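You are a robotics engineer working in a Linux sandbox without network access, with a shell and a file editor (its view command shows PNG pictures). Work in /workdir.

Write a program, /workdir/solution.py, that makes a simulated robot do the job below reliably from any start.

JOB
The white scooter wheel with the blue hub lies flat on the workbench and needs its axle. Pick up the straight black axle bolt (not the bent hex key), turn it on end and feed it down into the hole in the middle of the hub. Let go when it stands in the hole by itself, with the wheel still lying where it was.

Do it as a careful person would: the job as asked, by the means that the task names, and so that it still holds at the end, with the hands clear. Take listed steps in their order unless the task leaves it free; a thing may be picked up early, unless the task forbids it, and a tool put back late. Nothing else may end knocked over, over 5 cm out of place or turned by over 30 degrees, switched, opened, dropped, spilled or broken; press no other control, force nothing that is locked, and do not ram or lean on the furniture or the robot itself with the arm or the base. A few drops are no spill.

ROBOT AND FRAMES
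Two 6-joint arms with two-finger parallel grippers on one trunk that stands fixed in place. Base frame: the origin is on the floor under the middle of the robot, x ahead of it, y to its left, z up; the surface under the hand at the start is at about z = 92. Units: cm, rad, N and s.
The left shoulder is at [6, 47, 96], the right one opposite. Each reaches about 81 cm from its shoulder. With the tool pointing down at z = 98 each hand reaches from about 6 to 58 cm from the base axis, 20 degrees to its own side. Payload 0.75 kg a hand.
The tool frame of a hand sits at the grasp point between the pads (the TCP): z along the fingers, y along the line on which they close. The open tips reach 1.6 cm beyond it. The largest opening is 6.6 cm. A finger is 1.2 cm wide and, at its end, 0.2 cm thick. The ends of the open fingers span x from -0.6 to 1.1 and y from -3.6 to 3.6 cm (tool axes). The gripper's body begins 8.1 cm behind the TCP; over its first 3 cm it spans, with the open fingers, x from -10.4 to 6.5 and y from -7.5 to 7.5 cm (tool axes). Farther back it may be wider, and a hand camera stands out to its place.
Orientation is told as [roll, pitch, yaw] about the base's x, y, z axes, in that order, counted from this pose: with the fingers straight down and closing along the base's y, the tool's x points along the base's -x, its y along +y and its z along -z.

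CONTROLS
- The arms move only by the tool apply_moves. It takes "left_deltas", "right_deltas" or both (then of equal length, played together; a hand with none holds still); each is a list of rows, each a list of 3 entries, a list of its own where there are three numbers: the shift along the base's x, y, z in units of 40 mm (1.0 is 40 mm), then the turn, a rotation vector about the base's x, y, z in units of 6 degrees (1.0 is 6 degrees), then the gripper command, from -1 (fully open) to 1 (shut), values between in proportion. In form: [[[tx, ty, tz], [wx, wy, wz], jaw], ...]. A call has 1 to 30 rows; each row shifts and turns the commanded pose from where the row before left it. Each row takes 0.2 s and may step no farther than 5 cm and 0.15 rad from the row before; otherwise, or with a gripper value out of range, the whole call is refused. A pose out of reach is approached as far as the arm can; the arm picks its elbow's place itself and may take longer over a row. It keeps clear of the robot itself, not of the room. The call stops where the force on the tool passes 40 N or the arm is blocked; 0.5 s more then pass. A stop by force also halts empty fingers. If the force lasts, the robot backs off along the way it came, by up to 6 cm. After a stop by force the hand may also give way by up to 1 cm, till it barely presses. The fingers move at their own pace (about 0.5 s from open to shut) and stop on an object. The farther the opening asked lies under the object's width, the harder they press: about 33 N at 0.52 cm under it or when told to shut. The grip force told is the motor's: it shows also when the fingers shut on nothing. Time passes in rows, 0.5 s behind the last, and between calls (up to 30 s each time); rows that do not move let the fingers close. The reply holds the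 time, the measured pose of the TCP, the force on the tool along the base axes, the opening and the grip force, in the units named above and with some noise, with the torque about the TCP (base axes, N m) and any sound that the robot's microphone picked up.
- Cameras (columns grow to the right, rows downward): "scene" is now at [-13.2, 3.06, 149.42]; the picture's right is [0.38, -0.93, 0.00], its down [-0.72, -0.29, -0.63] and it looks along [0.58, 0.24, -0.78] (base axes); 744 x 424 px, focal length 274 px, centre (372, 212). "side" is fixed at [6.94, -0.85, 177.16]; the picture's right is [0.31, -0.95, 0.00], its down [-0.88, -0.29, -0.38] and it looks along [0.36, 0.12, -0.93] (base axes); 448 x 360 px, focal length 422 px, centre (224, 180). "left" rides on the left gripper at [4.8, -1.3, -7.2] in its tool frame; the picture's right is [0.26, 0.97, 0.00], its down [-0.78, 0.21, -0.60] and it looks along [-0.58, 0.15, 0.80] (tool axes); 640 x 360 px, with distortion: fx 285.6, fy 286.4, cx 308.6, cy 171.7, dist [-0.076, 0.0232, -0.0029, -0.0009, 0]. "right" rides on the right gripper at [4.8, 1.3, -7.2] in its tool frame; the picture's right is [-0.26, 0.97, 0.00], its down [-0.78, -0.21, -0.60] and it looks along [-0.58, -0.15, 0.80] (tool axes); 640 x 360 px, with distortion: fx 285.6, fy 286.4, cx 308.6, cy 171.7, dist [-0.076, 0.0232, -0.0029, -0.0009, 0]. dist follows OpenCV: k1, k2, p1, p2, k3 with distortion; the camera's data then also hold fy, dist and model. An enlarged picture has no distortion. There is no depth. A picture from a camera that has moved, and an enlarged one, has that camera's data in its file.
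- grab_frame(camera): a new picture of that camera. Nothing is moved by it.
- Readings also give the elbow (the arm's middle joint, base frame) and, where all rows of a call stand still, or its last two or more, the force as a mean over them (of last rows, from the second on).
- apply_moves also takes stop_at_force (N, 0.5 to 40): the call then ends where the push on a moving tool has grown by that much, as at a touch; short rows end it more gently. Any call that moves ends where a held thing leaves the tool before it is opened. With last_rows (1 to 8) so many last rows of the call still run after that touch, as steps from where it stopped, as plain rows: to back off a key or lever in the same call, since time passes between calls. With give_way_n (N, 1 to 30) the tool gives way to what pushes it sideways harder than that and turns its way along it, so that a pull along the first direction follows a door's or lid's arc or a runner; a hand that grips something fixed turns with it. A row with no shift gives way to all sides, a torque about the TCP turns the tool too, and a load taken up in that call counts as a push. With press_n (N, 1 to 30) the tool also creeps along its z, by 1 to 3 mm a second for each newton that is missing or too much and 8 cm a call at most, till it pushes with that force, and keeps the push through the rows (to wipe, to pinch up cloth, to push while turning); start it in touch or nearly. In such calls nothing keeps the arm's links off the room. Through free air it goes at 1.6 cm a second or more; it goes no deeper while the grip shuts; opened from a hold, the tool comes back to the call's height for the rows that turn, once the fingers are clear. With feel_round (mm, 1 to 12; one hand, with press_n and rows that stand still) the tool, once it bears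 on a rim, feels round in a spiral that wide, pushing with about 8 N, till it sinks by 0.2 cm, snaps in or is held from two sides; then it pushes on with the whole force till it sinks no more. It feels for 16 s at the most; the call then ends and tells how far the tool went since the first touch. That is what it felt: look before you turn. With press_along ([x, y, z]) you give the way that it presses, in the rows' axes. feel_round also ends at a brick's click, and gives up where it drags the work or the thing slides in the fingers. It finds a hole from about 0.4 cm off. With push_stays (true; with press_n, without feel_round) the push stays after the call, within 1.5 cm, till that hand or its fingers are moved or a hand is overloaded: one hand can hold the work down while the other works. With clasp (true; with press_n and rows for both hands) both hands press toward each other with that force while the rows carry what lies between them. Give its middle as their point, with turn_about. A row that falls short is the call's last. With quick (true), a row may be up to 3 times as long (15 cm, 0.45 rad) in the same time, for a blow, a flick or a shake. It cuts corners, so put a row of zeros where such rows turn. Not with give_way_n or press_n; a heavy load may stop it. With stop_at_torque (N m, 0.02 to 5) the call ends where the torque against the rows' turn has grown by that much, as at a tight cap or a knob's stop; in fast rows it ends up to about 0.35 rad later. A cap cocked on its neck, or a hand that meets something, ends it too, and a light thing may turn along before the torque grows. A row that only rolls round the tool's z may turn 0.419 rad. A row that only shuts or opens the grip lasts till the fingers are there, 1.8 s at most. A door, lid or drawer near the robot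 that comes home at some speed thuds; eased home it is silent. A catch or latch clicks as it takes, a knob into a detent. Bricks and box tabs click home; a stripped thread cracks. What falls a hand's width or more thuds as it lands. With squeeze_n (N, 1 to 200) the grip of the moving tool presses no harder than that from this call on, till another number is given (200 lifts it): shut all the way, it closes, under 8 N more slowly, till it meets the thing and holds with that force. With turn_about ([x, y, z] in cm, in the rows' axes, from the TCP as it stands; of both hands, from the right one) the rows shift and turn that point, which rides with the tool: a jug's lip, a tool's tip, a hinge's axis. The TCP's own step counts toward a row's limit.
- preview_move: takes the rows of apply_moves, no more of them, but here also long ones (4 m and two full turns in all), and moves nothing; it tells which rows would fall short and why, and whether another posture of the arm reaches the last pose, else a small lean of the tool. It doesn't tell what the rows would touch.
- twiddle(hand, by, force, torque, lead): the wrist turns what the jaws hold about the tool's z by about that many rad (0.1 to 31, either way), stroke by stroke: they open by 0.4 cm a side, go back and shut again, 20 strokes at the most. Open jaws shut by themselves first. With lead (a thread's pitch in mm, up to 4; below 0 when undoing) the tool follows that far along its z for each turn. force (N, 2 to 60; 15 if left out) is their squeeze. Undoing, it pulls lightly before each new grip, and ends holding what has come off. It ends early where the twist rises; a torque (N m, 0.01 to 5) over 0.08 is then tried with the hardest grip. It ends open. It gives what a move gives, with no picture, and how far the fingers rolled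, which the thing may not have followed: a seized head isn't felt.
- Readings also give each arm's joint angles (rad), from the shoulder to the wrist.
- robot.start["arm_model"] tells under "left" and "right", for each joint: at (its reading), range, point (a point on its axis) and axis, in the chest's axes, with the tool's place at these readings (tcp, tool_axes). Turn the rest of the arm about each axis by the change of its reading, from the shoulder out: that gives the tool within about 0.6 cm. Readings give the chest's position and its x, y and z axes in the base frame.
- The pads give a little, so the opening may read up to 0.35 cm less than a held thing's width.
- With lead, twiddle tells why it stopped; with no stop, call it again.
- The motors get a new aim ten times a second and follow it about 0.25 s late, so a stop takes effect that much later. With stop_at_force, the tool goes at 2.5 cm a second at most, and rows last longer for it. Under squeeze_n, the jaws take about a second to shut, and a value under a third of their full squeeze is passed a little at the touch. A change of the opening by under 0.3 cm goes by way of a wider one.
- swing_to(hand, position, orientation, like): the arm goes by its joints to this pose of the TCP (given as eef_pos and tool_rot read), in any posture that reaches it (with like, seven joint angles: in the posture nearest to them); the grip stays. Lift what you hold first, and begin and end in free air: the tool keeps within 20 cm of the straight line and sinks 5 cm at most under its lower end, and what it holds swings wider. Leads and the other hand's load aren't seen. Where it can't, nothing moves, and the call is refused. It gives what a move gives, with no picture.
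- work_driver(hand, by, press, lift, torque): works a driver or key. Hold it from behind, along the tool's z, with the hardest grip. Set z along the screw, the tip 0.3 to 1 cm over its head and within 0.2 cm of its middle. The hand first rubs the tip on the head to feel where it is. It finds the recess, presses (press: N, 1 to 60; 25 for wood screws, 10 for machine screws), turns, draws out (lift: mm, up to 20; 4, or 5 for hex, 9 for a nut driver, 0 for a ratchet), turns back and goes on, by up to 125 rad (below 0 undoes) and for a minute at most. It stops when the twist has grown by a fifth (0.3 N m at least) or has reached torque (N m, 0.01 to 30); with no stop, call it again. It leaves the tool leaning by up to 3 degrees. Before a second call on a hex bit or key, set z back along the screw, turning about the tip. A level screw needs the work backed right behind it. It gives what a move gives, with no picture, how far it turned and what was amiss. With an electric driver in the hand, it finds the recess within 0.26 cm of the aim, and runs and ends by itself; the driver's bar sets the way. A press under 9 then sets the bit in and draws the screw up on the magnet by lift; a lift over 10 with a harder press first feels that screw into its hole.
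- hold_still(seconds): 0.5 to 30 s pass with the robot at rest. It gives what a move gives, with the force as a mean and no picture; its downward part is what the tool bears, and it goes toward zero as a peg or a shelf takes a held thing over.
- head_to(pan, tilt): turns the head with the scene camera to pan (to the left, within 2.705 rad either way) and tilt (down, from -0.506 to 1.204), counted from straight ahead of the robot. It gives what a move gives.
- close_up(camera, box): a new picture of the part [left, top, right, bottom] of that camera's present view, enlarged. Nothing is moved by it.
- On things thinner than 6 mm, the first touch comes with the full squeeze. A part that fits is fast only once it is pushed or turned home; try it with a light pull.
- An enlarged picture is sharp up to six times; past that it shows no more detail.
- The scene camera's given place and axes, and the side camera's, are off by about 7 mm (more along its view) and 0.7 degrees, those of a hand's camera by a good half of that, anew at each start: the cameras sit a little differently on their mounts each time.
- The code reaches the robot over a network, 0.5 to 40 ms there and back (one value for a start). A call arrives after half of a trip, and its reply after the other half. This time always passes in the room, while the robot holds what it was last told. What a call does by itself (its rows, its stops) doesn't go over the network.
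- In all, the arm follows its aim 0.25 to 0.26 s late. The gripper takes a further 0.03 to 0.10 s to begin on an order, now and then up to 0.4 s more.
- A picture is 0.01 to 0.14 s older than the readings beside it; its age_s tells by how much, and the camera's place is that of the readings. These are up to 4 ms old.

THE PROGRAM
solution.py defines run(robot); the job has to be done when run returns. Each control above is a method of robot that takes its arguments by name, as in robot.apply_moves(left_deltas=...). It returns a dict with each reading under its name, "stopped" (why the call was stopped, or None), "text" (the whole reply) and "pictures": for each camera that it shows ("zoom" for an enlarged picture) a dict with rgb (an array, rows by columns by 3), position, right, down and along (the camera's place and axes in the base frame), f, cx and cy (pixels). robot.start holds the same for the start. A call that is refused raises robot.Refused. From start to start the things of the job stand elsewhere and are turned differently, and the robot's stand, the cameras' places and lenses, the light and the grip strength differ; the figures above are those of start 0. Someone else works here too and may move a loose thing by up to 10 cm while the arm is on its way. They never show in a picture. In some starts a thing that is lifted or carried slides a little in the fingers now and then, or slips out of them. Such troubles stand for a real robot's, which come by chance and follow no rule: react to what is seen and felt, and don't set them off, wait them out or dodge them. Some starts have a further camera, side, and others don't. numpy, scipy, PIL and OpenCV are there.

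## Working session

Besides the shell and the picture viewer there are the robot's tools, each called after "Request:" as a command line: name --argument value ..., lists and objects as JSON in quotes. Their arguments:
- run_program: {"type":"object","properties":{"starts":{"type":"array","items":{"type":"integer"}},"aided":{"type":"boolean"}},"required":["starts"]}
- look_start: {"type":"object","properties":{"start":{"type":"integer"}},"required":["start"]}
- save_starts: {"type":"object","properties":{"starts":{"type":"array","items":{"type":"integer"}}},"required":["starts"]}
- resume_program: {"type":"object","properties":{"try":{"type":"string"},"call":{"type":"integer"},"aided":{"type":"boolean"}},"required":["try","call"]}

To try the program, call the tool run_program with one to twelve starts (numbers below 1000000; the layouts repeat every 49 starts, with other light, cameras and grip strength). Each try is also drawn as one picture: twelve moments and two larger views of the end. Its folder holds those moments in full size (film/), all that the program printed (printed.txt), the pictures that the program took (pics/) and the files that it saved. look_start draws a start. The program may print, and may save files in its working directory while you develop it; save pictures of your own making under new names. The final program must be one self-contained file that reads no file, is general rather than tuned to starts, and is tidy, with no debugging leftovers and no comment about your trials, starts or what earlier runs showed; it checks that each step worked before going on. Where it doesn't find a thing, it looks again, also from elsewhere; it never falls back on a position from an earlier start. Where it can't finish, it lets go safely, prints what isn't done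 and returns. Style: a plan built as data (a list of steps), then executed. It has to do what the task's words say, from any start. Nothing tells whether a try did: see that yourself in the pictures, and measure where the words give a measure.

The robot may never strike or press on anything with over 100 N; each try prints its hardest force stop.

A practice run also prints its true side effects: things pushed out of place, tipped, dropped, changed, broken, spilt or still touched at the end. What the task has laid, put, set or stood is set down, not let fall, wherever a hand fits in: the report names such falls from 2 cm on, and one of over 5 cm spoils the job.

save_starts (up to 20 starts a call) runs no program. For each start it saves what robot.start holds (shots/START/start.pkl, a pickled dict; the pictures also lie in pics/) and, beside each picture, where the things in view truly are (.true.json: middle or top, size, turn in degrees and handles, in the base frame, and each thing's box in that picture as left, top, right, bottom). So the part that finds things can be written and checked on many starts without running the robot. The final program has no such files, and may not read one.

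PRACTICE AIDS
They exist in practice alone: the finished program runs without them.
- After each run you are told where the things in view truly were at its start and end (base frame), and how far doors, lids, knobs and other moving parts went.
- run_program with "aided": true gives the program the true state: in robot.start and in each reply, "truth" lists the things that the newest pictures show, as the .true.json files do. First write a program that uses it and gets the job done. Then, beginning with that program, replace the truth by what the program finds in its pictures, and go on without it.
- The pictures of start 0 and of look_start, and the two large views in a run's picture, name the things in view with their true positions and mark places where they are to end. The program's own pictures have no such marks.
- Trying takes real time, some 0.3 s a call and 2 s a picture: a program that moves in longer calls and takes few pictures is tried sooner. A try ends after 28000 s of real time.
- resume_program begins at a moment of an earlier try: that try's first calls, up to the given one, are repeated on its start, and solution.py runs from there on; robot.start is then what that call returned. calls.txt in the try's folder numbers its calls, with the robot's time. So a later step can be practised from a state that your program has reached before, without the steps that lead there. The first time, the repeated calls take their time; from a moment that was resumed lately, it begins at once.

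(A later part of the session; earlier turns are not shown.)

Request:
run_program --starts '[244,245,246,247,248,249,250,251,252,253,254,255]'

```text
start 244: the program ran to its end; ended at 145 s after 101 calls; force stops 0; side effects: none; picture: runs/038_start244/film.png
truly, at the start (base frame, cm): black axle bolt middle [42.8, 5.9, 92.6], turned 147.0 degrees; white scooter wheel middle [50.0, 22.0, 93.2], turned -90.0 degrees; 5 mm hex key middle [57.0, 12.0, 92.2], turned -80.0 degrees; red wheel bearing middle [56.5, 45.3, 92.3], turned -90.0 degrees; heat gun switch middle [62.6, -40.2, 97.2], slid to -0.0 (shut 0.0, open 1.4); red wheel bearing middle [56.5, 48.9, 92.3], turned -90.0 degrees; red wheel bearing middle [56.5, 52.5, 92.3], turned -90.0 degrees; heat gun cord middle [64.6, -57.2, 93.0]; heat gun middle [63.8, -33.5, 95.1], turned -90.0 degrees
truly, at the end (base frame, cm): black axle bolt middle [49.9, 22.2, 95.4], turned 88.0 degrees; white scooter wheel middle [50.0, 22.0, 93.2], turned -90.0 degrees; red wheel bearing middle [56.5, 45.3, 92.3], turned -90.0 degrees; red wheel bearing middle [56.5, 48.9, 92.3], turned -90.0 degrees; red wheel bearing middle [56.5, 52.5, 92.3], turned -90.0 degrees; heat gun switch middle [62.6, -40.2, 97.2], slid to -0.0 (shut 0.0, open 1.4); parts scale tare button middle [55.4, 60.5, 93.9], slid to -0.0 (shut 0.0, open 0.2); sponge middle [56.0, -17.0, 93.6]
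truly, parts that move: heat gun switch slides from 0 (shut) to 14 (open) mm: -0 at the start, -0 to -0 on the way, -0 at the end; parts scale tare button slides from 0 (shut) to 2 (open) mm: -0 at the start, -0 to -0 on the way, -0 at the end; roller drum turns from 0 (shut) to 360 (open) degrees: -0.2 at the start, -0.2 to -0.2 on the way, -0.2 at the end
Setback: the bolt is not where it was.
Done: the bolt stands in the hub by itself.

start 245: the program ran to its end; ended at 196 s after 130 calls; force stops 0; side effects: none; picture: runs/038_start245/film.png
truly, at the start (base frame, cm): black axle bolt middle [34.3, 3.4, 92.6], turned -160.0 degrees; white scooter wheel middle [50.0, 7.0, 93.2], turned -90.0 degrees; red wheel bearing middle [56.5, 30.3, 92.3], turned -90.0 degrees; 5 mm hex key middle [57.0, -3.0, 92.2], turned -80.0 degrees; red wheel bearing middle [56.5, 33.9, 92.3], turned -90.0 degrees; red wheel bearing middle [56.5, 37.5, 92.3], turned -90.0 degrees; sanding block middle [60.0, -18.0, 93.5], turned -5.0 degrees; sponge middle [56.0, -32.0, 93.6]; parts scale tare button middle [55.4, 45.5, 93.9], slid to -0.0 (shut 0.0, open 0.2)
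truly, at the end (base frame, cm): black axle bolt middle [49.8, 6.9, 95.4], turned 131.0 degrees; white scooter wheel middle [50.0, 7.0, 93.2], turned -90.0 degrees; parts scale tare button middle [55.4, 45.5, 93.9], slid to -0.0 (shut 0.0, open 0.2); sponge middle [56.0, -32.0, 93.6]; red wheel bearing middle [56.5, 37.5, 92.3], turned -90.0 degrees; red wheel bearing middle [56.5, 33.9, 92.3], turned -90.0 degrees; red wheel bearing middle [56.5, 30.3, 92.3], turned -90.0 degrees; ultrasonic bath power button middle [53.7, 65.5, 94.6], slid to -0.0 (shut 0.0, open 0.2); heat gun switch middle [62.6, -55.2, 97.2], slid to -0.0 (shut 0.0, open 1.4)
truly, parts that move: parts scale tare button slides from 0 (shut) to 2 (open) mm: -0 at the start, -0 to -0 on the way, -0 at the end; ultrasonic bath power button slides from 0 (shut) to 2 (open) mm: -0 at the start, -0 to -0 on the way, -0 at the end; heat gun switch slides from 0 (shut) to 14 (open) mm: -0 at the start, -0 to -0 on the way, -0 at the end; roller drum turns from 0 (shut) to 360 (open) degrees: -0.2 at the start, -0.2 to -0.2 on the way, -0.2 at the end
Setback: the bolt is not between the fingers.
Done: the bolt stands in the hub by itself.

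start 246: the program ran to its end; ended at 188 s after 141 calls; force stops 0; side effects: none; picture: runs/038_start246/film.png
truly, at the start (base frame, cm): black axle bolt middle [39.0, 13.2, 92.6], turned -180.0 degrees; white scooter wheel middle [50.0, 17.0, 93.2], turned -90.0 degrees; heat gun switch middle [62.6, -45.2, 97.2], slid to -0.0 (shut 0.0, open 1.4); 5 mm hex key middle [57.0, 7.0, 92.2], turned -80.0 degrees; red wheel bearing middle [56.5, 40.3, 92.3], turned -90.0 degrees; sponge middle [56.0, -22.0, 93.6]; heat gun middle [63.8, -38.5, 95.1], turned -90.0 degrees; red wheel bearing middle [56.5, 43.9, 92.3], turned -90.0 degrees; heat gun cord middle [64.6, -62.2, 93.0]
truly, at the end (base frame, cm): black axle bolt middle [50.0, 17.0, 95.4], turned 20.0 degrees; white scooter wheel middle [50.0, 17.0, 93.2], turned -90.0 degrees; red wheel bearing middle [56.5, 40.3, 92.3], turned -90.0 degrees; red wheel bearing middle [56.5, 43.9, 92.3], turned -90.0 degrees; red wheel bearing middle [56.5, 47.5, 92.3], turned -90.0 degrees; parts scale tare button middle [55.4, 55.5, 93.9], slid to -0.0 (shut 0.0, open 0.2); sponge middle [56.0, -22.0, 93.6]; heat gun switch middle [62.6, -45.2, 97.2], slid to -0.0 (shut 0.0, open 1.4)
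truly, parts that move: heat gun switch slides from 0 (shut) to 14 (open) mm: -0 at the start, -0 to -0 on the way, -0 at the end; roller drum turns from 0 (shut) to 360 (open) degrees: -0.2 at the start, -0.2 to -0.2 on the way, -0.2 at the end; parts scale tare button slides from 0 (shut) to 2 (open) mm: -0 at the start, -0 to -0 on the way, -0 at the end
Setback: the bolt is not where it was.
Done: the bolt stands in the hub by itself.

start 247: the program ran to its end; ended at 135 s after 104 calls; force stops 0; side effects: none; picture: runs/038_start247/film.png
truly, at the start (base frame, cm): black axle bolt middle [44.5, -1.9, 92.6], turned -52.0 degrees; white scooter wheel middle [55.0, 2.0, 93.2], turned -90.0 degrees; 5 mm hex key middle [62.0, -8.0, 92.2], turned -80.0 degrees; red wheel bearing middle [61.5, 25.3, 92.3], turned -90.0 degrees; sanding block middle [65.0, -23.0, 93.5], turned -5.0 degrees; red wheel bearing middle [61.5, 28.9, 92.3], turned -90.0 degrees
truly, at the end (base frame, cm): black axle bolt middle [54.9, 2.1, 95.4], turned 138.0 degrees; white scooter wheel middle [55.0, 2.0, 93.2], turned -90.0 degrees; parts scale tare button middle [60.4, 40.5, 93.9], slid to -0.0 (shut 0.0, open 0.2); sponge middle [61.0, -37.0, 93.6]; red wheel bearing middle [61.5, 32.5, 92.3], turned -90.0 degrees; red wheel bearing middle [61.5, 28.9, 92.3], turned -90.0 degrees; ultrasonic bath power button middle [58.7, 60.5, 94.6], slid to -0.0 (shut 0.0, open 0.2)
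truly, parts that move: parts scale tare button slides from 0 (shut) to 2 (open) mm: -0 at the start, -0 to -0 on the way, -0 at the end; roller drum turns from 0 (shut) to 360 (open) degrees: -0.2 at the start, -0.2 to -0.2 on the way, -0.2 at the end; ultrasonic bath power button slides from 0 (shut) to 2 (open) mm: -0 at the start, -0 to -0 on the way, -0 at the end
Done: the bolt stands in the hub by itself.

start 248: the program ran to its end; ended at 136 s after 103 calls; force stops 0; side effects: none; picture: runs/038_start248/film.png
truly, at the start (base frame, cm): black axle bolt middle [49.8, -3.8, 92.6], turned 53.0 degrees; white scooter wheel middle [55.0, 22.0, 93.2], turned -90.0 degrees; 5 mm hex key middle [62.0, 12.0, 92.2], turned -80.0 degrees; sponge middle [61.0, -17.0, 93.6]; sanding block middle [65.0, -3.0, 93.5], turned -5.0 degrees
truly, at the end (base frame, cm): black axle bolt middle [54.7, 22.1, 95.4], turned 86.0 degrees; white scooter wheel middle [55.0, 22.0, 93.2], turned -90.0 degrees; red wheel bearing middle [61.5, 45.3, 92.3], turned -90.0 degrees; red wheel bearing middle [61.5, 48.9, 92.3], turned -90.0 degrees; red wheel bearing middle [61.5, 52.5, 92.3], turned -90.0 degrees
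truly, parts that move: heat gun switch slides from 0 (shut) to 14 (open) mm: -0 at the start, -0 to -0 on the way, -0 at the end; roller drum turns from 0 (shut) to 360 (open) degrees: -0.2 at the start, -0.2 to -0.2 on the way, -0.2 at the end; parts scale tare button slides from 0 (shut) to 2 (open) mm: -0 at the start, -0 to -0 on the way, -0 at the end
Done: the bolt stands in the hub by itself.

start 249: the program ran to its end; ended at 135 s after 97 calls; force stops 0; side effects: none; picture: runs/038_start249/film.png
truly, at the start (base frame, cm): black axle bolt middle [51.8, -10.4, 92.6], turned -41.0 degrees; white scooter wheel middle [55.0, 2.0, 93.2], turned -90.0 degrees; red wheel bearing middle [61.5, 25.3, 92.3], turned -90.0 degrees; 5 mm hex key middle [62.0, -8.0, 92.2], turned -80.0 degrees; red wheel bearing middle [61.5, 28.9, 92.3], turned -90.0 degrees
truly, at the end (base frame, cm): black axle bolt middle [55.3, 2.1, 95.4], turned 75.0 degrees; white scooter wheel middle [55.0, 2.0, 93.2], turned -90.0 degrees; parts scale tare button middle [60.4, 40.5, 93.9], slid to -0.0 (shut 0.0, open 0.2); sponge middle [61.0, -37.0, 93.6]; red wheel bearing middle [61.5, 32.5, 92.3], turned -90.0 degrees; ultrasonic bath power button middle [58.7, 60.5, 94.6], slid to -0.0 (shut 0.0, open 0.2); red wheel bearing middle [61.5, 28.9, 92.3], turned -90.0 degrees
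truly, parts that move: parts scale tare button slides from 0 (shut) to 2 (open) mm: -0 at the start, -0 to -0 on the way, -0 at the end; ultrasonic bath power button slides from 0 (shut) to 2 (open) mm: -0 at the start, -0 to -0 on the way, -0 at the end; roller drum turns from 0 (shut) to 360 (open) degrees: -0.2 at the start, -0.2 to -0.2 on the way, -0.2 at the end
Done: the bolt stands in the hub by itself.

start 250: the program ran to its end; ended at 186 s after 143 calls; force stops 0; side effects: none; picture: runs/038_start250/film.png
truly, at the start (base frame, cm): black axle bolt middle [42.6, -4.4, 92.6], turned 33.0 degrees; white scooter wheel middle [50.0, 12.0, 93.2], turned -90.0 degrees; sponge middle [56.0, -27.0, 93.6]; 5 mm hex key middle [57.0, 2.0, 92.2], turned -80.0 degrees; sanding block middle [60.0, -13.0, 93.5], turned -5.0 degrees; red wheel bearing middle [56.5, 35.3, 92.3], turned -90.0 degrees
truly, at the end (base frame, cm): black axle bolt middle [50.0, 12.1, 95.4], turned 76.0 degrees; white scooter wheel middle [50.0, 12.0, 93.2], turned -90.0 degrees; parts scale tare button middle [55.4, 50.5, 93.9], slid to -0.0 (shut 0.0, open 0.2); red wheel bearing middle [56.5, 38.9, 92.3], turned -90.0 degrees; red wheel bearing middle [56.5, 42.5, 92.3], turned -90.0 degrees; red wheel bearing middle [56.5, 35.3, 92.3], turned -90.0 degrees; sponge middle [56.0, -27.0, 93.6]; heat gun switch middle [62.6, -50.2, 97.2], slid to -0.0 (shut 0.0, open 1.4)
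truly, parts that move: parts scale tare button slides from 0 (shut) to 2 (open) mm: -0 at the start, -0 to -0 on the way, -0 at the end; heat gun switch slides from 0 (shut) to 14 (open) mm: -0 at the start, -0 to -0 on the way, -0 at the end; roller drum turns from 0 (shut) to 360 (open) degrees: -0.2 at the start, -0.2 to -0.2 on the way, -0.2 at the end
Setback: the bolt is not between the fingers.
Done: the bolt stands in the hub by itself.

start 251: the program ran to its end; ended at 80 s after 65 calls; force stops 0; side effects: none; picture: runs/038_start251/film.png
truly, at the start (base frame, cm): black axle bolt middle [40.6, -26.1, 92.6], turned -59.0 degrees; white scooter wheel middle [50.0, -3.0, 93.2], turned -90.0 degrees; ultrasonic bath power button middle [53.7, 55.5, 94.6], slid to -0.0 (shut 0.0, open 0.2); ultrasonic bath timer knob middle [53.1, 61.6, 95.2], turned to 0.0 degrees (shut 0.0, open 270.0); parts scale tare button middle [55.4, 35.5, 93.9], slid to -0.0 (shut 0.0, open 0.2); bath lid middle [62.7, 65.0, 111.6], turned -90.0 degrees; sponge middle [56.0, -42.0, 93.6]; parts scale middle [64.0, 41.0, 92.9], turned -90.0 degrees; ultrasonic bath middle [62.7, 65.0, 101.0], turned -90.0 degrees; sanding block middle [60.0, -28.0, 93.5], turned -5.0 degrees; red wheel bearing middle [56.5, 27.5, 92.3], turned -90.0 degrees; red wheel bearing middle [56.5, 23.9, 92.3], turned -90.0 degrees; 5 mm hex key middle [57.0, -13.0, 92.2], turned -80.0 degrees; red wheel bearing middle [56.5, 20.3, 92.3], turned -90.0 degrees
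truly, at the end (base frame, cm): black axle bolt middle [49.9, -3.2, 95.4], turned -120.0 degrees; white scooter wheel middle [50.0, -3.0, 93.2], turned -90.0 degrees; sponge middle [56.0, -42.0, 93.6]; red wheel bearing middle [56.5, 27.5, 92.3], turned -90.0 degrees; red wheel bearing middle [56.5, 23.9, 92.3], turned -90.0 degrees; sanding block middle [60.0, -28.0, 93.5], turned -5.0 degrees; red wheel bearing middle [56.5, 20.3, 92.3], turned -90.0 degrees; bath lid middle [62.7, 65.0, 111.6], turned -90.0 degrees
truly, parts that move: ultrasonic bath power button slides from 0 (shut) to 2 (open) mm: -0 at the start, -0 to -0 on the way, -0 at the end; ultrasonic bath timer knob turns from 0 (shut) to 270 (open) degrees: 0 at the start, 0 to 0 on the way, 0 at the end; parts scale tare button slides from 0 (shut) to 2 (open) mm: -0 at the start, -0 to -0 on the way, -0 at the end; roller drum turns from 0 (shut) to 360 (open) degrees: -0.2 at the start, -0.2 to -0.2 on the way, -0.2 at the end
Done: the bolt stands in the hub by itself.

start 252: the program ran to its end; ended at 89 s after 69 calls; force stops 0; side effects: none; picture: runs/038_start252/film.png
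truly, at the start (base frame, cm): black axle bolt middle [40.4, 2.4, 92.6], turned -19.0 degrees; white scooter wheel middle [55.0, 12.0, 93.2], turned -90.0 degrees; 5 mm hex key middle [62.0, 2.0, 92.2], turned -80.0 degrees; red wheel bearing middle [61.5, 35.3, 92.3], turned -90.0 degrees; sanding block middle [65.0, -13.0, 93.5], turned -5.0 degrees; sponge middle [61.0, -27.0, 93.6]; red wheel bearing middle [61.5, 38.9, 92.3], turned -90.0 degrees; red wheel bearing middle [61.5, 42.5, 92.3], turned -90.0 degrees
truly, at the end (base frame, cm): black axle bolt middle [54.9, 12.1, 95.4], turned 108.0 degrees; white scooter wheel middle [55.0, 12.0, 93.2], turned -90.0 degrees; parts scale tare button middle [60.4, 50.5, 93.9], slid to -0.0 (shut 0.0, open 0.2); red wheel bearing middle [61.5, 38.9, 92.3], turned -90.0 degrees; red wheel bearing middle [61.5, 42.5, 92.3], turned -90.0 degrees; red wheel bearing middle [61.5, 35.3, 92.3], turned -90.0 degrees; sponge middle [61.0, -27.0, 93.6]
truly, parts that move: parts scale tare button slides from 0 (shut) to 2 (open) mm: -0 at the start, -0 to -0 on the way, -0 at the end; roller drum turns from 0 (shut) to 360 (open) degrees: -0.2 at the start, -0.2 to -0.2 on the way, -0.2 at the end
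Done: the bolt stands in the hub by itself.

start 253: the program ran to its end; ended at 128 s after 94 calls; force stops 0; side effects: none; picture: runs/038_start253/film.png
truly, at the start (base frame, cm): black axle bolt middle [31.8, 1.3, 92.6], turned 166.0 degrees; white scooter wheel middle [50.0, 12.0, 93.2], turned -90.0 degrees; 5 mm hex key middle [57.0, 2.0, 92.2], turned -80.0 degrees; red wheel bearing middle [56.5, 35.3, 92.3], turned -90.0 degrees; sanding block middle [60.0, -13.0, 93.5], turned -5.0 degrees; red wheel bearing middle [56.5, 38.9, 92.3], turned -90.0 degrees; sponge middle [56.0, -27.0, 93.6]; red wheel bearing middle [56.5, 42.5, 92.3], turned -90.0 degrees; parts scale tare button middle [55.4, 50.5, 93.9], slid to -0.0 (shut 0.0, open 0.2)
truly, at the end (base frame, cm): black axle bolt middle [49.8, 11.9, 95.4], turned 137.0 degrees; white scooter wheel middle [50.0, 12.0, 93.2], turned -90.0 degrees; parts scale tare button middle [55.4, 50.5, 93.9], slid to -0.0 (shut 0.0, open 0.2); red wheel bearing middle [56.5, 38.9, 92.3], turned -90.0 degrees; red wheel bearing middle [56.5, 42.5, 92.3], turned -90.0 degrees; red wheel bearing middle [56.5, 35.3, 92.3], turned -90.0 degrees; sponge middle [56.0, -27.0, 93.6]; heat gun switch middle [62.6, -50.2, 97.2], slid to -0.0 (shut 0.0, open 1.4)
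truly, parts that move: parts scale tare button slides from 0 (shut) to 2 (open) mm: -0 at the start, -0 to -0 on the way, -0 at the end; heat gun switch slides from 0 (shut) to 14 (open) mm: -0 at the start, -0 to -0 on the way, -0 at the end; roller drum turns from 0 (shut) to 360 (open) degrees: -0.2 at the start, -0.2 to -0.2 on the way, -0.2 at the end
Done: the bolt stands in the hub by itself.

start 254: the program ran to its end; ended at 128 s after 94 calls; force stops 0; side effects: none; picture: runs/038_start254/film.png
truly, at the start (base frame, cm): black axle bolt middle [52.1, -11.7, 92.6], turned -72.0 degrees; white scooter wheel middle [55.0, 12.0, 93.2], turned -90.0 degrees; 5 mm hex key middle [62.0, 2.0, 92.2], turned -80.0 degrees
truly, at the end (base frame, cm): black axle bolt middle [55.0, 12.1, 95.4], turned 138.0 degrees; white scooter wheel middle [55.0, 12.0, 93.2], turned -90.0 degrees; parts scale tare button middle [60.4, 50.5, 93.9], slid to -0.0 (shut 0.0, open 0.2); red wheel bearing middle [61.5, 38.9, 92.3], turned -90.0 degrees; red wheel bearing middle [61.5, 42.5, 92.3], turned -90.0 degrees; red wheel bearing middle [61.5, 35.3, 92.3], turned -90.0 degrees; sponge middle [61.0, -27.0, 93.6]
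truly, parts that move: parts scale tare button slides from 0 (shut) to 2 (open) mm: -0 at the start, -0 to -0 on the way, -0 at the end; heat gun switch slides from 0 (shut) to 14 (open) mm: -0 at the start, -0 to -0 on the way, -0 at the end; cleaner spray trigger turns from 0 (shut) to 20 (open) degrees: -0 at the start, -0 to -0 on the way, -0 at the end; roller drum turns from 0 (shut) to 360 (open) degrees: -0.2 at the start, -0.2 to -0.2 on the way, -0.2 at the end
Done: the bolt stands in the hub by itself.

start 255: the program ran to its end; ended at 166 s after 119 calls; force stops 0; side effects: none; picture: runs/038_start255/film.png
truly, at the start (base frame, cm): black axle bolt middle [47.7, -9.4, 92.6], turned -88.0 degrees; white scooter wheel middle [50.0, 7.0, 93.2], turned -90.0 degrees; 5 mm hex key middle [57.0, -3.0, 92.2], turned -80.0 degrees; sanding block middle [60.0, -18.0, 93.5], turned -5.0 degrees; sponge middle [56.0, -32.0, 93.6]; red wheel bearing middle [56.5, 30.3, 92.3], turned -90.0 degrees; red wheel bearing middle [56.5, 33.9, 92.3], turned -90.0 degrees; red wheel bearing middle [56.5, 37.5, 92.3], turned -90.0 degrees
truly, at the end (base frame, cm): black axle bolt middle [49.9, 7.1, 95.4], turned 98.0 degrees; white scooter wheel middle [50.0, 7.0, 93.2], turned -90.0 degrees; parts scale tare button middle [55.4, 45.5, 93.9], slid to -0.0 (shut 0.0, open 0.2); sponge middle [56.0, -32.0, 93.6]; red wheel bearing middle [56.5, 37.5, 92.3], turned -90.0 degrees; red wheel bearing middle [56.5, 33.9, 92.3], turned -90.0 degrees; red wheel bearing middle [56.5, 30.3, 92.3], turned -90.0 degrees; ultrasonic bath power button middle [53.7, 65.5, 94.6], slid to -0.0 (shut 0.0, open 0.2); heat gun switch middle [62.6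, -55.2, 97.2], slid to -0.0 (shut 0.0, open 1.4)
truly, parts that move: parts scale tare button slides from 0 (shut) to 2 (open) mm: -0 at the start, -0 to -0 on the way, -0 at the end; roller drum turns from 0 (shut) to 360 (open) degrees: -0.2 at the start, -0.2 to -0.2 on the way, -0.2 at the end; ultrasonic bath power button slides from 0 (shut) to 2 (open) mm: -0 at the start, -0 to -0 on the way, -0 at the end; heat gun switch slides from 0 (shut) to 14 (open) mm: -0 at the start, -0 to -0 on the way, -0 at the end
Setback: the bolt is not where it was.
Done: the bolt stands in the hub by itself.
```

```bash
cd /workdir && md5sum solution.py /tmp/final_v3.py && wc -l solution.py && ls runs | tail -20 && grep -n "open(\|pickle\|truth\|imwrite\|\.save(" solution.py
```

```text
63c1153d3011cf2276d1fcbaa43e2cd6  solution.py
63c1153d3011cf2276d1fcbaa43e2cd6  /tmp/final_v3.py
1155 solution.py
036_start240
036_start242
037_start232
037_start233
037_start240
037_start241
037_start242
037_start243
038_start244
038_start245
038_start246
038_start247
038_start248
038_start249
038_start250
038_start251
038_start252
038_start253
038_start254
038_start255
```

```bash
cd /workdir && cat solution.py | sed -n 1,420p
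```

```text
"""Stand the black axle bolt in the hub of the scooter wheel.

The bolt is gripped at a slant, so that the wrist can turn it on end with the
hand still clear of the bench. If no arm can grip it like that where it lies,
it is first laid down again at a better place. The head camera and the camera
of the free hand then guide it into the hole, measured against the wheel's rim.
A bolt that tips against the wall of the hole is drawn out and fed in anew.

Lengths are in cm, angles in rad, all in the robot's base frame.
"""
from collections import Counter, namedtuple
from contextlib import suppress
from itertools import product

import cv2
import numpy as np
from scipy import ndimage
from scipy.optimize import least_squares
from scipy.spatial.transform import Rotation

rad = np.radians
UP = np.array([0.0, 0.0, 1.0])

# The things of the job.
BENCH = 92.0
WHEEL_R, WHEEL_H = 5.5, 2.4
RIM_R, RIM_H = 3.97, 2.3         # the circle where blue hub and white tyre meet
HUB_TOP = BENCH + 2.2            # under this height the hub hides the bolt
BOLT_L, SHAFT_L, SHAFT_R, HEAD_R = 6.8, 6.0, 0.4, 0.65
LYING_H = 0.55                   # height of the lying bolt's axis


class Setback(Exception):
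    """A step did not have the effect that it should."""


def unit(v):
    return v / np.linalg.norm(v, axis=-1, keepdims=True)


def heading(azimuth, pitch=0.0):
    """The direction with this azimuth that points `pitch` below the level."""
    c = np.cos(pitch)
    return np.stack(np.broadcast_arrays(c * np.cos(azimuth), c * np.sin(azimuth), -np.sin(pitch)), -1)


def azimuth_of(v):
    return np.arctan2(v[1], v[0])


def wrap(angle):
    return (angle + np.pi) % (2 * np.pi) - np.pi


def turn(rotvec):
    return Rotation.from_rotvec(rotvec).as_matrix()


def turn_between(a, b):
    """The rotation vector that takes orientation a to orientation b."""
    return Rotation.from_matrix(b @ a.T).as_rotvec()


# --------------------------------------------------------------------- seeing

class View:
    """A picture together with its camera."""

    def __init__(self, picture):
        self.rgb = np.asarray(picture["rgb"], np.float32)
        self.position = np.array(picture["position"], float)
        self.axes = np.array([picture[k] for k in ("right", "down", "along")], float)
        self.focal = np.array([picture["f"], picture.get("fy", picture["f"])], float)
        self.centre = np.array([picture["cx"], picture["cy"]], float) - 0.5
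        self.size = np.array(self.rgb.shape[1::-1])
        if "dist" in picture:
            lens = np.diag([*self.focal, 1.0])
            lens[:2, 2] = self.centre
            self.rgb = cv2.undistort(self.rgb, lens, np.array(picture["dist"], float))
        # Low on black things and their sheen, high on bright or coloured ones, also in shadow.
        smooth = cv2.GaussianBlur(self.rgb, (0, 0), 0.8)
        self.shade = np.log(smooth.max(2) - 0.75 * smooth.min(2) + 6)

    def project(self, points):
        local = (points - self.position) @ self.axes.T
        return local[..., :2] / local[..., 2:] * self.focal + self.centre

    def rays(self, pixels):
        flat = (pixels - self.centre) / self.focal
        return flat @ self.axes[:2] + self.axes[2]

    def on_level(self, pixels, z):
        rays = self.rays(pixels)
        return self.position + rays * (z - self.position[2]) / rays[..., 2:]

    def scale_at(self, point):
        """Pixels to the cm."""
        return self.focal[0] / ((point - self.position) @ self.axes[2])


def sample(image, pixels):
    return ndimage.map_coordinates(image, [pixels[..., 1], pixels[..., 0]], order=1, mode="nearest")


def edge_contrast(view, points, outward, margin):
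    """How much blacker the picture is inside these outline points than outside, -1 to 1."""
    inside, outside = (sample(view.shade, view.project(points + s * margin * outward)) for s in (-1, 1))
    return np.tanh(1.3 * (outside - inside))


def blobs(mask, min_area):
    """The pixel coordinates of each connected part of a mask."""
    count, labels, stats, _ = cv2.connectedComponentsWithStats(mask.astype(np.uint8))
    for i in range(1, count):
        if stats[i, cv2.CC_STAT_AREA] >= min_area:
            yield np.argwhere(labels == i)[:, ::-1].astype(float)


def circle(centre, radius, height, count=90):
    angles = np.linspace(0, 2 * np.pi, count, endpoint=False)
    return centre + radius * heading(angles) + height * UP


def rim_edge(view, wheel, reach):
    """Pixels near the expected rim where the picture steps from hub to tyre."""
    ring = view.project(circle(wheel, RIM_R, RIM_H))
    outward = unit(view.project(circle(wheel, RIM_R + 0.1, RIM_H)) - ring)
    scale = view.scale_at(wheel)
    offsets = np.linspace(-reach, reach, 81) * scale
    lines = sample(view.rgb[..., 0], ring[:, None] + offsets[:, None] * outward[:, None])
    width = max(1.0, 1.0 / (offsets[1] - offsets[0]))
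    slope = ndimage.gaussian_filter1d(lines, width, axis=1, order=1)
    found = ring + offsets[slope.argmax(1), None] * outward
    margin = max(2.0, 0.1 * scale) * outward
    inside, outside = (sample(view.rgb[..., 0], found + side * margin) for side in (-1, 1))
    blue = sample(view.rgb[..., 2], found - margin)
    return found[(outside > 2 * inside + 20) & (blue > 1.2 * inside)]


def blue_patches(view):
    red, green, blue = np.moveaxis(cv2.GaussianBlur(view.rgb, (0, 0), 0.8), 2, 0)
    mask = ((blue > 1.4 * red + 8) & (blue > 1.15 * green)).astype(np.uint8)
    return blobs(cv2.morphologyEx(mask, cv2.MORPH_CLOSE, np.ones((3, 3), np.uint8)), 40)


def fit_rim(view, wheel):
    """The wheel near this guess, and the number of rim points that show it."""
    for _ in range(2):
        flat = view.on_level(rim_edge(view, wheel, 1.2), BENCH + RIM_H)[:, :2]
        if len(flat) < 20:
            break
        fit = least_squares(lambda c: np.linalg.norm(flat - c[:2], axis=1) - c[2],
                            [*wheel[:2], RIM_R], loss="cauchy", f_scale=0.1)
        wheel = np.array([*fit.x[:2], BENCH])
    return wheel, len(flat)


def find_wheel(view):
    """Where the middle of the wheel rests on the bench, or None."""
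    best, most = None, 45
    for pixels in blue_patches(view):
        if view.rays(pixels)[:, 2].max() > -0.1:
            continue
        flat = view.on_level(pixels, BENCH + RIM_H)[:, :2]
        middle, radius = cv2.minEnclosingCircle(flat.astype(np.float32))
        if 0.7 < radius / RIM_R < 1.4:
            wheel, count = fit_rim(view, np.array([*middle, BENCH]))
            if count > most:
                best, most = wheel, count
    return best


def turn_to_hub(view, wheel):
    """Roughly correct a hand camera's axes, so that the hub shows where it is known to lie."""
    expected = unit(wheel + RIM_H * UP - view.position)
    rays = unit(view.rays(np.vstack([np.empty((0, 2)), *blue_patches(view)])))
    near = rays[rays @ expected > np.cos(rad(20))]
    if len(near):
        view.axes = Rotation.align_vectors([expected], [near.mean(0)])[0].apply(view.axes)


def register(view, wheel, tilt_doubt):
    """Correct a view's camera pose so that its rim lies level at `wheel`.

    Returns where the wheel lay by the uncorrected view, or None if it isn't seen.
    """
    seen = find_wheel(view)
    if seen is None:
        return None
    rim = wheel + RIM_H * UP
    arm, axes = view.position - seen - RIM_H * UP, view.axes

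    def place(change):
        tilt = turn([change[3], change[4], 0.0])
        view.position, view.axes = rim + tilt @ arm + change[:3], axes @ tilt.T

    def misfit(change, edge):
        place(change)
        off = np.linalg.norm(view.on_level(edge, rim[2]) - rim, axis=1) - RIM_R
        return np.append(off / 0.03, change[3:] / tilt_doubt)

    change = np.zeros(5)
    for reach in (0.9, 0.3):
        place(change)
        edge = rim_edge(view, wheel, reach)
        if len(edge) < 40:
            return None
        change = least_squares(misfit, change, args=(edge,), loss="soft_l1", x_scale=[1, 1, 1, .03, .03]).x
    return seen if np.median(np.abs(misfit(change, edge))) < 2 else None


Bolt = namedtuple("Bolt", "tip axis")     # the axis points from the tip to the head

STATIONS = np.concatenate([np.linspace(0.25, SHAFT_L - 0.4, 22), np.linspace(SHAFT_L + 0.2, BOLT_L - 0.15, 4)])
RADII = np.where(STATIONS < SHAFT_L, SHAFT_R, HEAD_R)


def along(bolt, distance):
    return bolt.tip + distance * bolt.axis


def lying_bolt(x, y, azimuth):
    axis = heading(azimuth, -0.035)
    return Bolt(np.array([x, y, BENCH + LYING_H]) - BOLT_L / 2 * axis, axis)


def outline_score(view, tips, axes, margin, floor=0.0):
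    """How well the picture shows the bolt's outline in each of many poses, up to 1.
    What lies under the height `floor` is taken as hidden, and counts as fair."""
    tips, axes = tips[:, None], axes[:, None]
    sight = unit(tips + BOLT_L / 2 * axes - view.position)
    across = unit(np.cross(axes, sight))
    onward = np.cross(sight, across)
    depth = np.cross(across, axes)
    depth *= np.sign(np.sum(depth * onward, -1, keepdims=True))

    spine = tips + STATIONS[:, None] * axes
    left, right = (edge_contrast(view, spine + s * RADII[:, None] * across, s * across, margin) for s in (-1, 1))
    sides = np.where(spine[..., 2] > floor, 0.25 * (left + right) + 0.5 * np.minimum(left, right), 0.4)
    arc = np.array([[-0.6], [0.0], [0.6]])
    cap = np.sin(arc) * across + np.cos(arc) * depth
    top = edge_contrast(view, tips + BOLT_L * axes + 0.9 * HEAD_R * cap, onward, margin).mean(1)
    end = edge_contrast(view, tips - 0.85 * SHAFT_R * cap, -onward, margin).mean(1)
    end = np.where(tips[:, 0, 2] > floor, end, 0.4)
    return (sides.sum(1) + 3 * top + 3 * end) / (len(STATIONS) + 6)


def search(score, start, spread, margins, draws=1500):
    """Maximise score(candidates, margin) by drawing again and again round the best ones."""
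    random = np.random.default_rng(0)
    best = np.array([start], float)
    cloud = best + random.normal(size=(draws, len(start))) * spread
    for margin in margins:
        cloud = np.vstack([best, cloud])
        scores = score(cloud, margin)
        best = cloud[np.argsort(-scores)[:20]]
        parents, others, thirds = best[(len(best) * random.random((3, 300)) ** 2).astype(int)]
        sizes = 10 ** random.uniform(-2.0, -0.2, (300, 1))
        cloud = parents + 0.6 * (others - thirds) + sizes * random.normal(size=parents.shape) * spread
    return best[0], scores.max()


def likely_bolts(view, points):
    """The lying bolts with their middle at one of these points that best fit the picture:
    up to two, since the bolt may touch another dark thing."""
    azimuths = np.linspace(0, 2 * np.pi, 72, endpoint=False)
    middles, azimuths = np.repeat(points, len(azimuths), 0), np.tile(azimuths, len(points))
    axes = heading(azimuths)
    scores = outline_score(view, middles - BOLT_L / 2 * axes, axes, 0.25)
    for _ in range(2):
        best = scores.argmax()
        if scores[best] > 0.3:
            yield lying_bolt(*middles[best, :2], azimuths[best])
        scores[np.linalg.norm(middles - middles[best], axis=1) < 3.0] = 0


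def dark_bars(view):
    """Guesses at the bolt in the dark streaks on the bench."""
    scale = view.scale_at(view.on_level(view.size / 2, BENCH))
    size = int(2.2 * scale) | 1
    ground = cv2.morphologyEx(view.shade, cv2.MORPH_CLOSE, cv2.getStructuringElement(cv2.MORPH_ELLIPSE, (size, size)))
    for pixels in blobs(ground - view.shade > 0.6, 1.5 * scale ** 2):
        flat = view.on_level(pixels, BENCH + LYING_H)
        if 4.5 < np.linalg.norm(np.ptp(flat, axis=0)) < 25:
            yield from likely_bolts(view, flat[::len(flat) // 200 + 1])


def fit_lying_bolt(view, guess, doubt=0.3, height_doubt=0.01):
    """The lying bolt near this guess, either way round, that best explains the picture; and its score."""
    middle, azimuth = along(guess, BOLT_L / 2), azimuth_of(guess.axis)
    sight = view.position - middle

    def poses(x):
        centres = middle + x[:, :2] @ np.eye(3)[:2] + x[:, 3:] * sight / sight[2]
        axes = heading(x[:, 2], -np.arcsin(guess.axis[2]))
        return centres - BOLT_L / 2 * axes, axes

    def score(x, margin):
        return outline_score(view, *poses(x), margin) - 0.002 * (x[:, 3] / height_doubt) ** 2

    margins = np.maximum(np.geomspace(0.25, 0.05, 16), max(0.11, 1.0 / view.scale_at(middle)))
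    spread = [doubt, doubt, 0.1, height_doubt]
    fits = []
    for flip in (0, np.pi):
        x, value = search(score, [0, 0, azimuth + flip, 0], spread, margins, int(4000 * doubt))
        tips, axes = poses(x[None])
        fits.append((Bolt(tips[0], axes[0]), value))
    return max(fits, key=lambda fit: fit[1] + 0.15 * head_excess(view, fit[0]))


def shade_across(view, bolt, stations, offsets):
    """The picture's shade on lines across the bolt, one row for each station."""
    across = unit(np.cross(bolt.axis, bolt.tip - view.position))
    return sample(view.shade, view.project(along(bolt, stations[:, None, None]) + offsets[:, None] * across))


def head_excess(view, bolt):
    """How much blacker the picture is across the head than across the tip."""
    end, offsets = np.linspace(0.2, 0.8, 5), np.linspace(-0.7, 0.7, 17)
    return np.mean(shade_across(view, bolt, end, offsets) - shade_across(view, bolt, BOLT_L - end, offsets))


def dark_width(view, bolt, start, end):
    """The width of the black band between two stations of the bolt; 0 unless it lies on a light ground."""
    offsets = np.linspace(-1.2, 1.2, 121)
    profile = shade_across(view, bolt, np.linspace(start, end, 12), offsets).mean(0)
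    dark, light = np.percentile(profile, [15, 85])
    if light < max(dark + 0.45, np.percentile(view.shade, 75) - 0.9):
        return 0.0
    rise = np.sign(offsets) * ndimage.gaussian_filter1d(profile, 1.5, order=1)
    left, right = (offsets[np.where(np.abs(offsets - middle) < 0.4, rise, 0).argmax()] for middle in (-0.55, 0.55))
    return right - left


def has_bolt_shape(view, bolt):
    """Tells the bolt from the thinner hex key and from streaks without a head."""
    shaft, head = dark_width(view, bolt, 0.8, 4.8), dark_width(view, bolt, SHAFT_L + 0.2, BOLT_L - 0.2)
    return 0.6 < shaft < 1.25 and 1.05 < head < 1.8


def has_free_ends(view, bolt):
    """Tells the bolt from a stretch of something longer, such as a cord."""
    offsets, beyond = np.linspace(-0.5, 0.5, 11), np.linspace(0.3, 2.5, 12)
    body = np.median(shade_across(view, bolt, STATIONS, offsets / 2))
    return all(shade_across(view, bolt, stations, offsets).min(1).max() > body + 0.4
               for stations in (-beyond, BOLT_L + beyond))


def overlaps_wheel(view, bolt, wheel):
    """Whether the bolt shows in front of the wheel, so that one view can't tell how high it lies."""
    spine = view.on_level(view.project(along(bolt, STATIONS[:, None])), BENCH + WHEEL_H)
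    return np.linalg.norm((spine - wheel)[:, :2], axis=1).min() < WHEEL_R - 0.8


def fit_bolt(views, guess, doubt, lean_doubt, floor=0.0):
    """The bolt near this guess that best explains two registered views; and its score in each."""
    across = np.linalg.svd(guess.axis[None])[2][1:]

    def poses(x):
        axes = unit(guess.axis + x[:, 3:] @ across)
        return along(guess, BOLT_L / 2) + x[:, :3] - BOLT_L / 2 * axes, axes

    def scores(x, margin):
        return np.array([outline_score(view, *poses(x), margin, floor) for view in views])

    spread = np.array([doubt] * 3 + [lean_doubt] * 2)
    margins = np.maximum(np.geomspace(0.3, 0.03, 30), 0.08)
    x, _ = search(lambda x, margin: scores(x, margin).mean(0) - 0.002 * np.sum((x / spread) ** 2, 1),
                  np.zeros(5), spread, margins, 8000)
    tips, axes = poses(x[None])
    return Bolt(tips[0], axes[0]), scores(x[None], 0.11)[:, 0]


def find_bolt_in_hub(views, wheel):
    """The bolt if two registered views show it in the hole, upright or tipped against its wall; else None."""
    waist = wheel + 1.3 * UP
    for axis in [UP, *heading(rad(np.arange(0, 360, 60)), -rad(62))]:
        bolt, values = fit_bolt(views, Bolt(waist - 1.3 * axis, axis), 0.5, 0.2, HUB_TOP)
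        if values.min() > 0.33 and values.max() > 0.52 and np.linalg.norm(along(bolt, 1.4) - waist) < 0.8:
            return bolt
    return None


def is_upright(bolt):
    return bolt.axis[2] > np.cos(rad(8))


def is_on_end(bolt):
    return bolt.axis[2] > np.cos(rad(45))


def find_fallen_bolt(views, wheel):
    """The bolt if two registered views show it lying on the wheel or against it, else None."""
    def poses(x):
        distance = np.linalg.norm(x[:, :2], axis=1, keepdims=True)
        height = LYING_H + (WHEEL_H - 0.2) * (distance < WHEEL_R - 0.3)
        centres = wheel + np.hstack([x[:, :2] / np.maximum(1.0, distance / 7.5), height])
        return centres - BOLT_L / 2 * heading(x[:, 2]), heading(x[:, 2])

    fits = []
    for view in views:
        x, _ = search(lambda x, margin: outline_score(view, *poses(x), margin),
                      np.zeros(3), [4.0, 4.0, 3.0], np.geomspace(0.3, 0.11, 12), 50000)
        for tip, axis in zip(*poses(np.array([x, x + [0, 0, np.pi]]))):
            bolt, values = fit_bolt(views, Bolt(tip, axis), 0.7, 0.25)
            could_lie = abs(bolt.axis[2]) < 0.65 and min(bolt.tip[2], along(bolt, BOLT_L)[2]) > BENCH - 0.2
            if could_lie and values.min() > 0.27 and any(has_bolt_shape(view, bolt) for view in views):
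                fits.append((values.sum(), bolt))
    return max(fits, key=lambda fit: fit[0])[1] if fits else None


# Edges of an open finger as its hand's camera sees them: from, to, outward (tool axes, +y finger).
FINGER_EDGES = np.array([[(0.71, 3.3, 1.6), (-0.17, 3.3, 1.6), (0.0, -0.7, 0.7)],
                         [(-0.17, 3.3, 1.6), (-0.58, 3.3, -0.6), (-0.7, -0.7, 0.0)],
                         [(0.71, 3.65, 1.6), (1.11, 3.89, 0.2), (0.7, 0.5, 0.5)]])


def find_fingers(view, pose):
    """How far a hand's camera shows the open fingers from where they are, in the tool's axes; and the score."""
    edges = np.concatenate([FINGER_EDGES, FINGER_EDGES * [1, -1, 1]]) @ pose.axes.T
```

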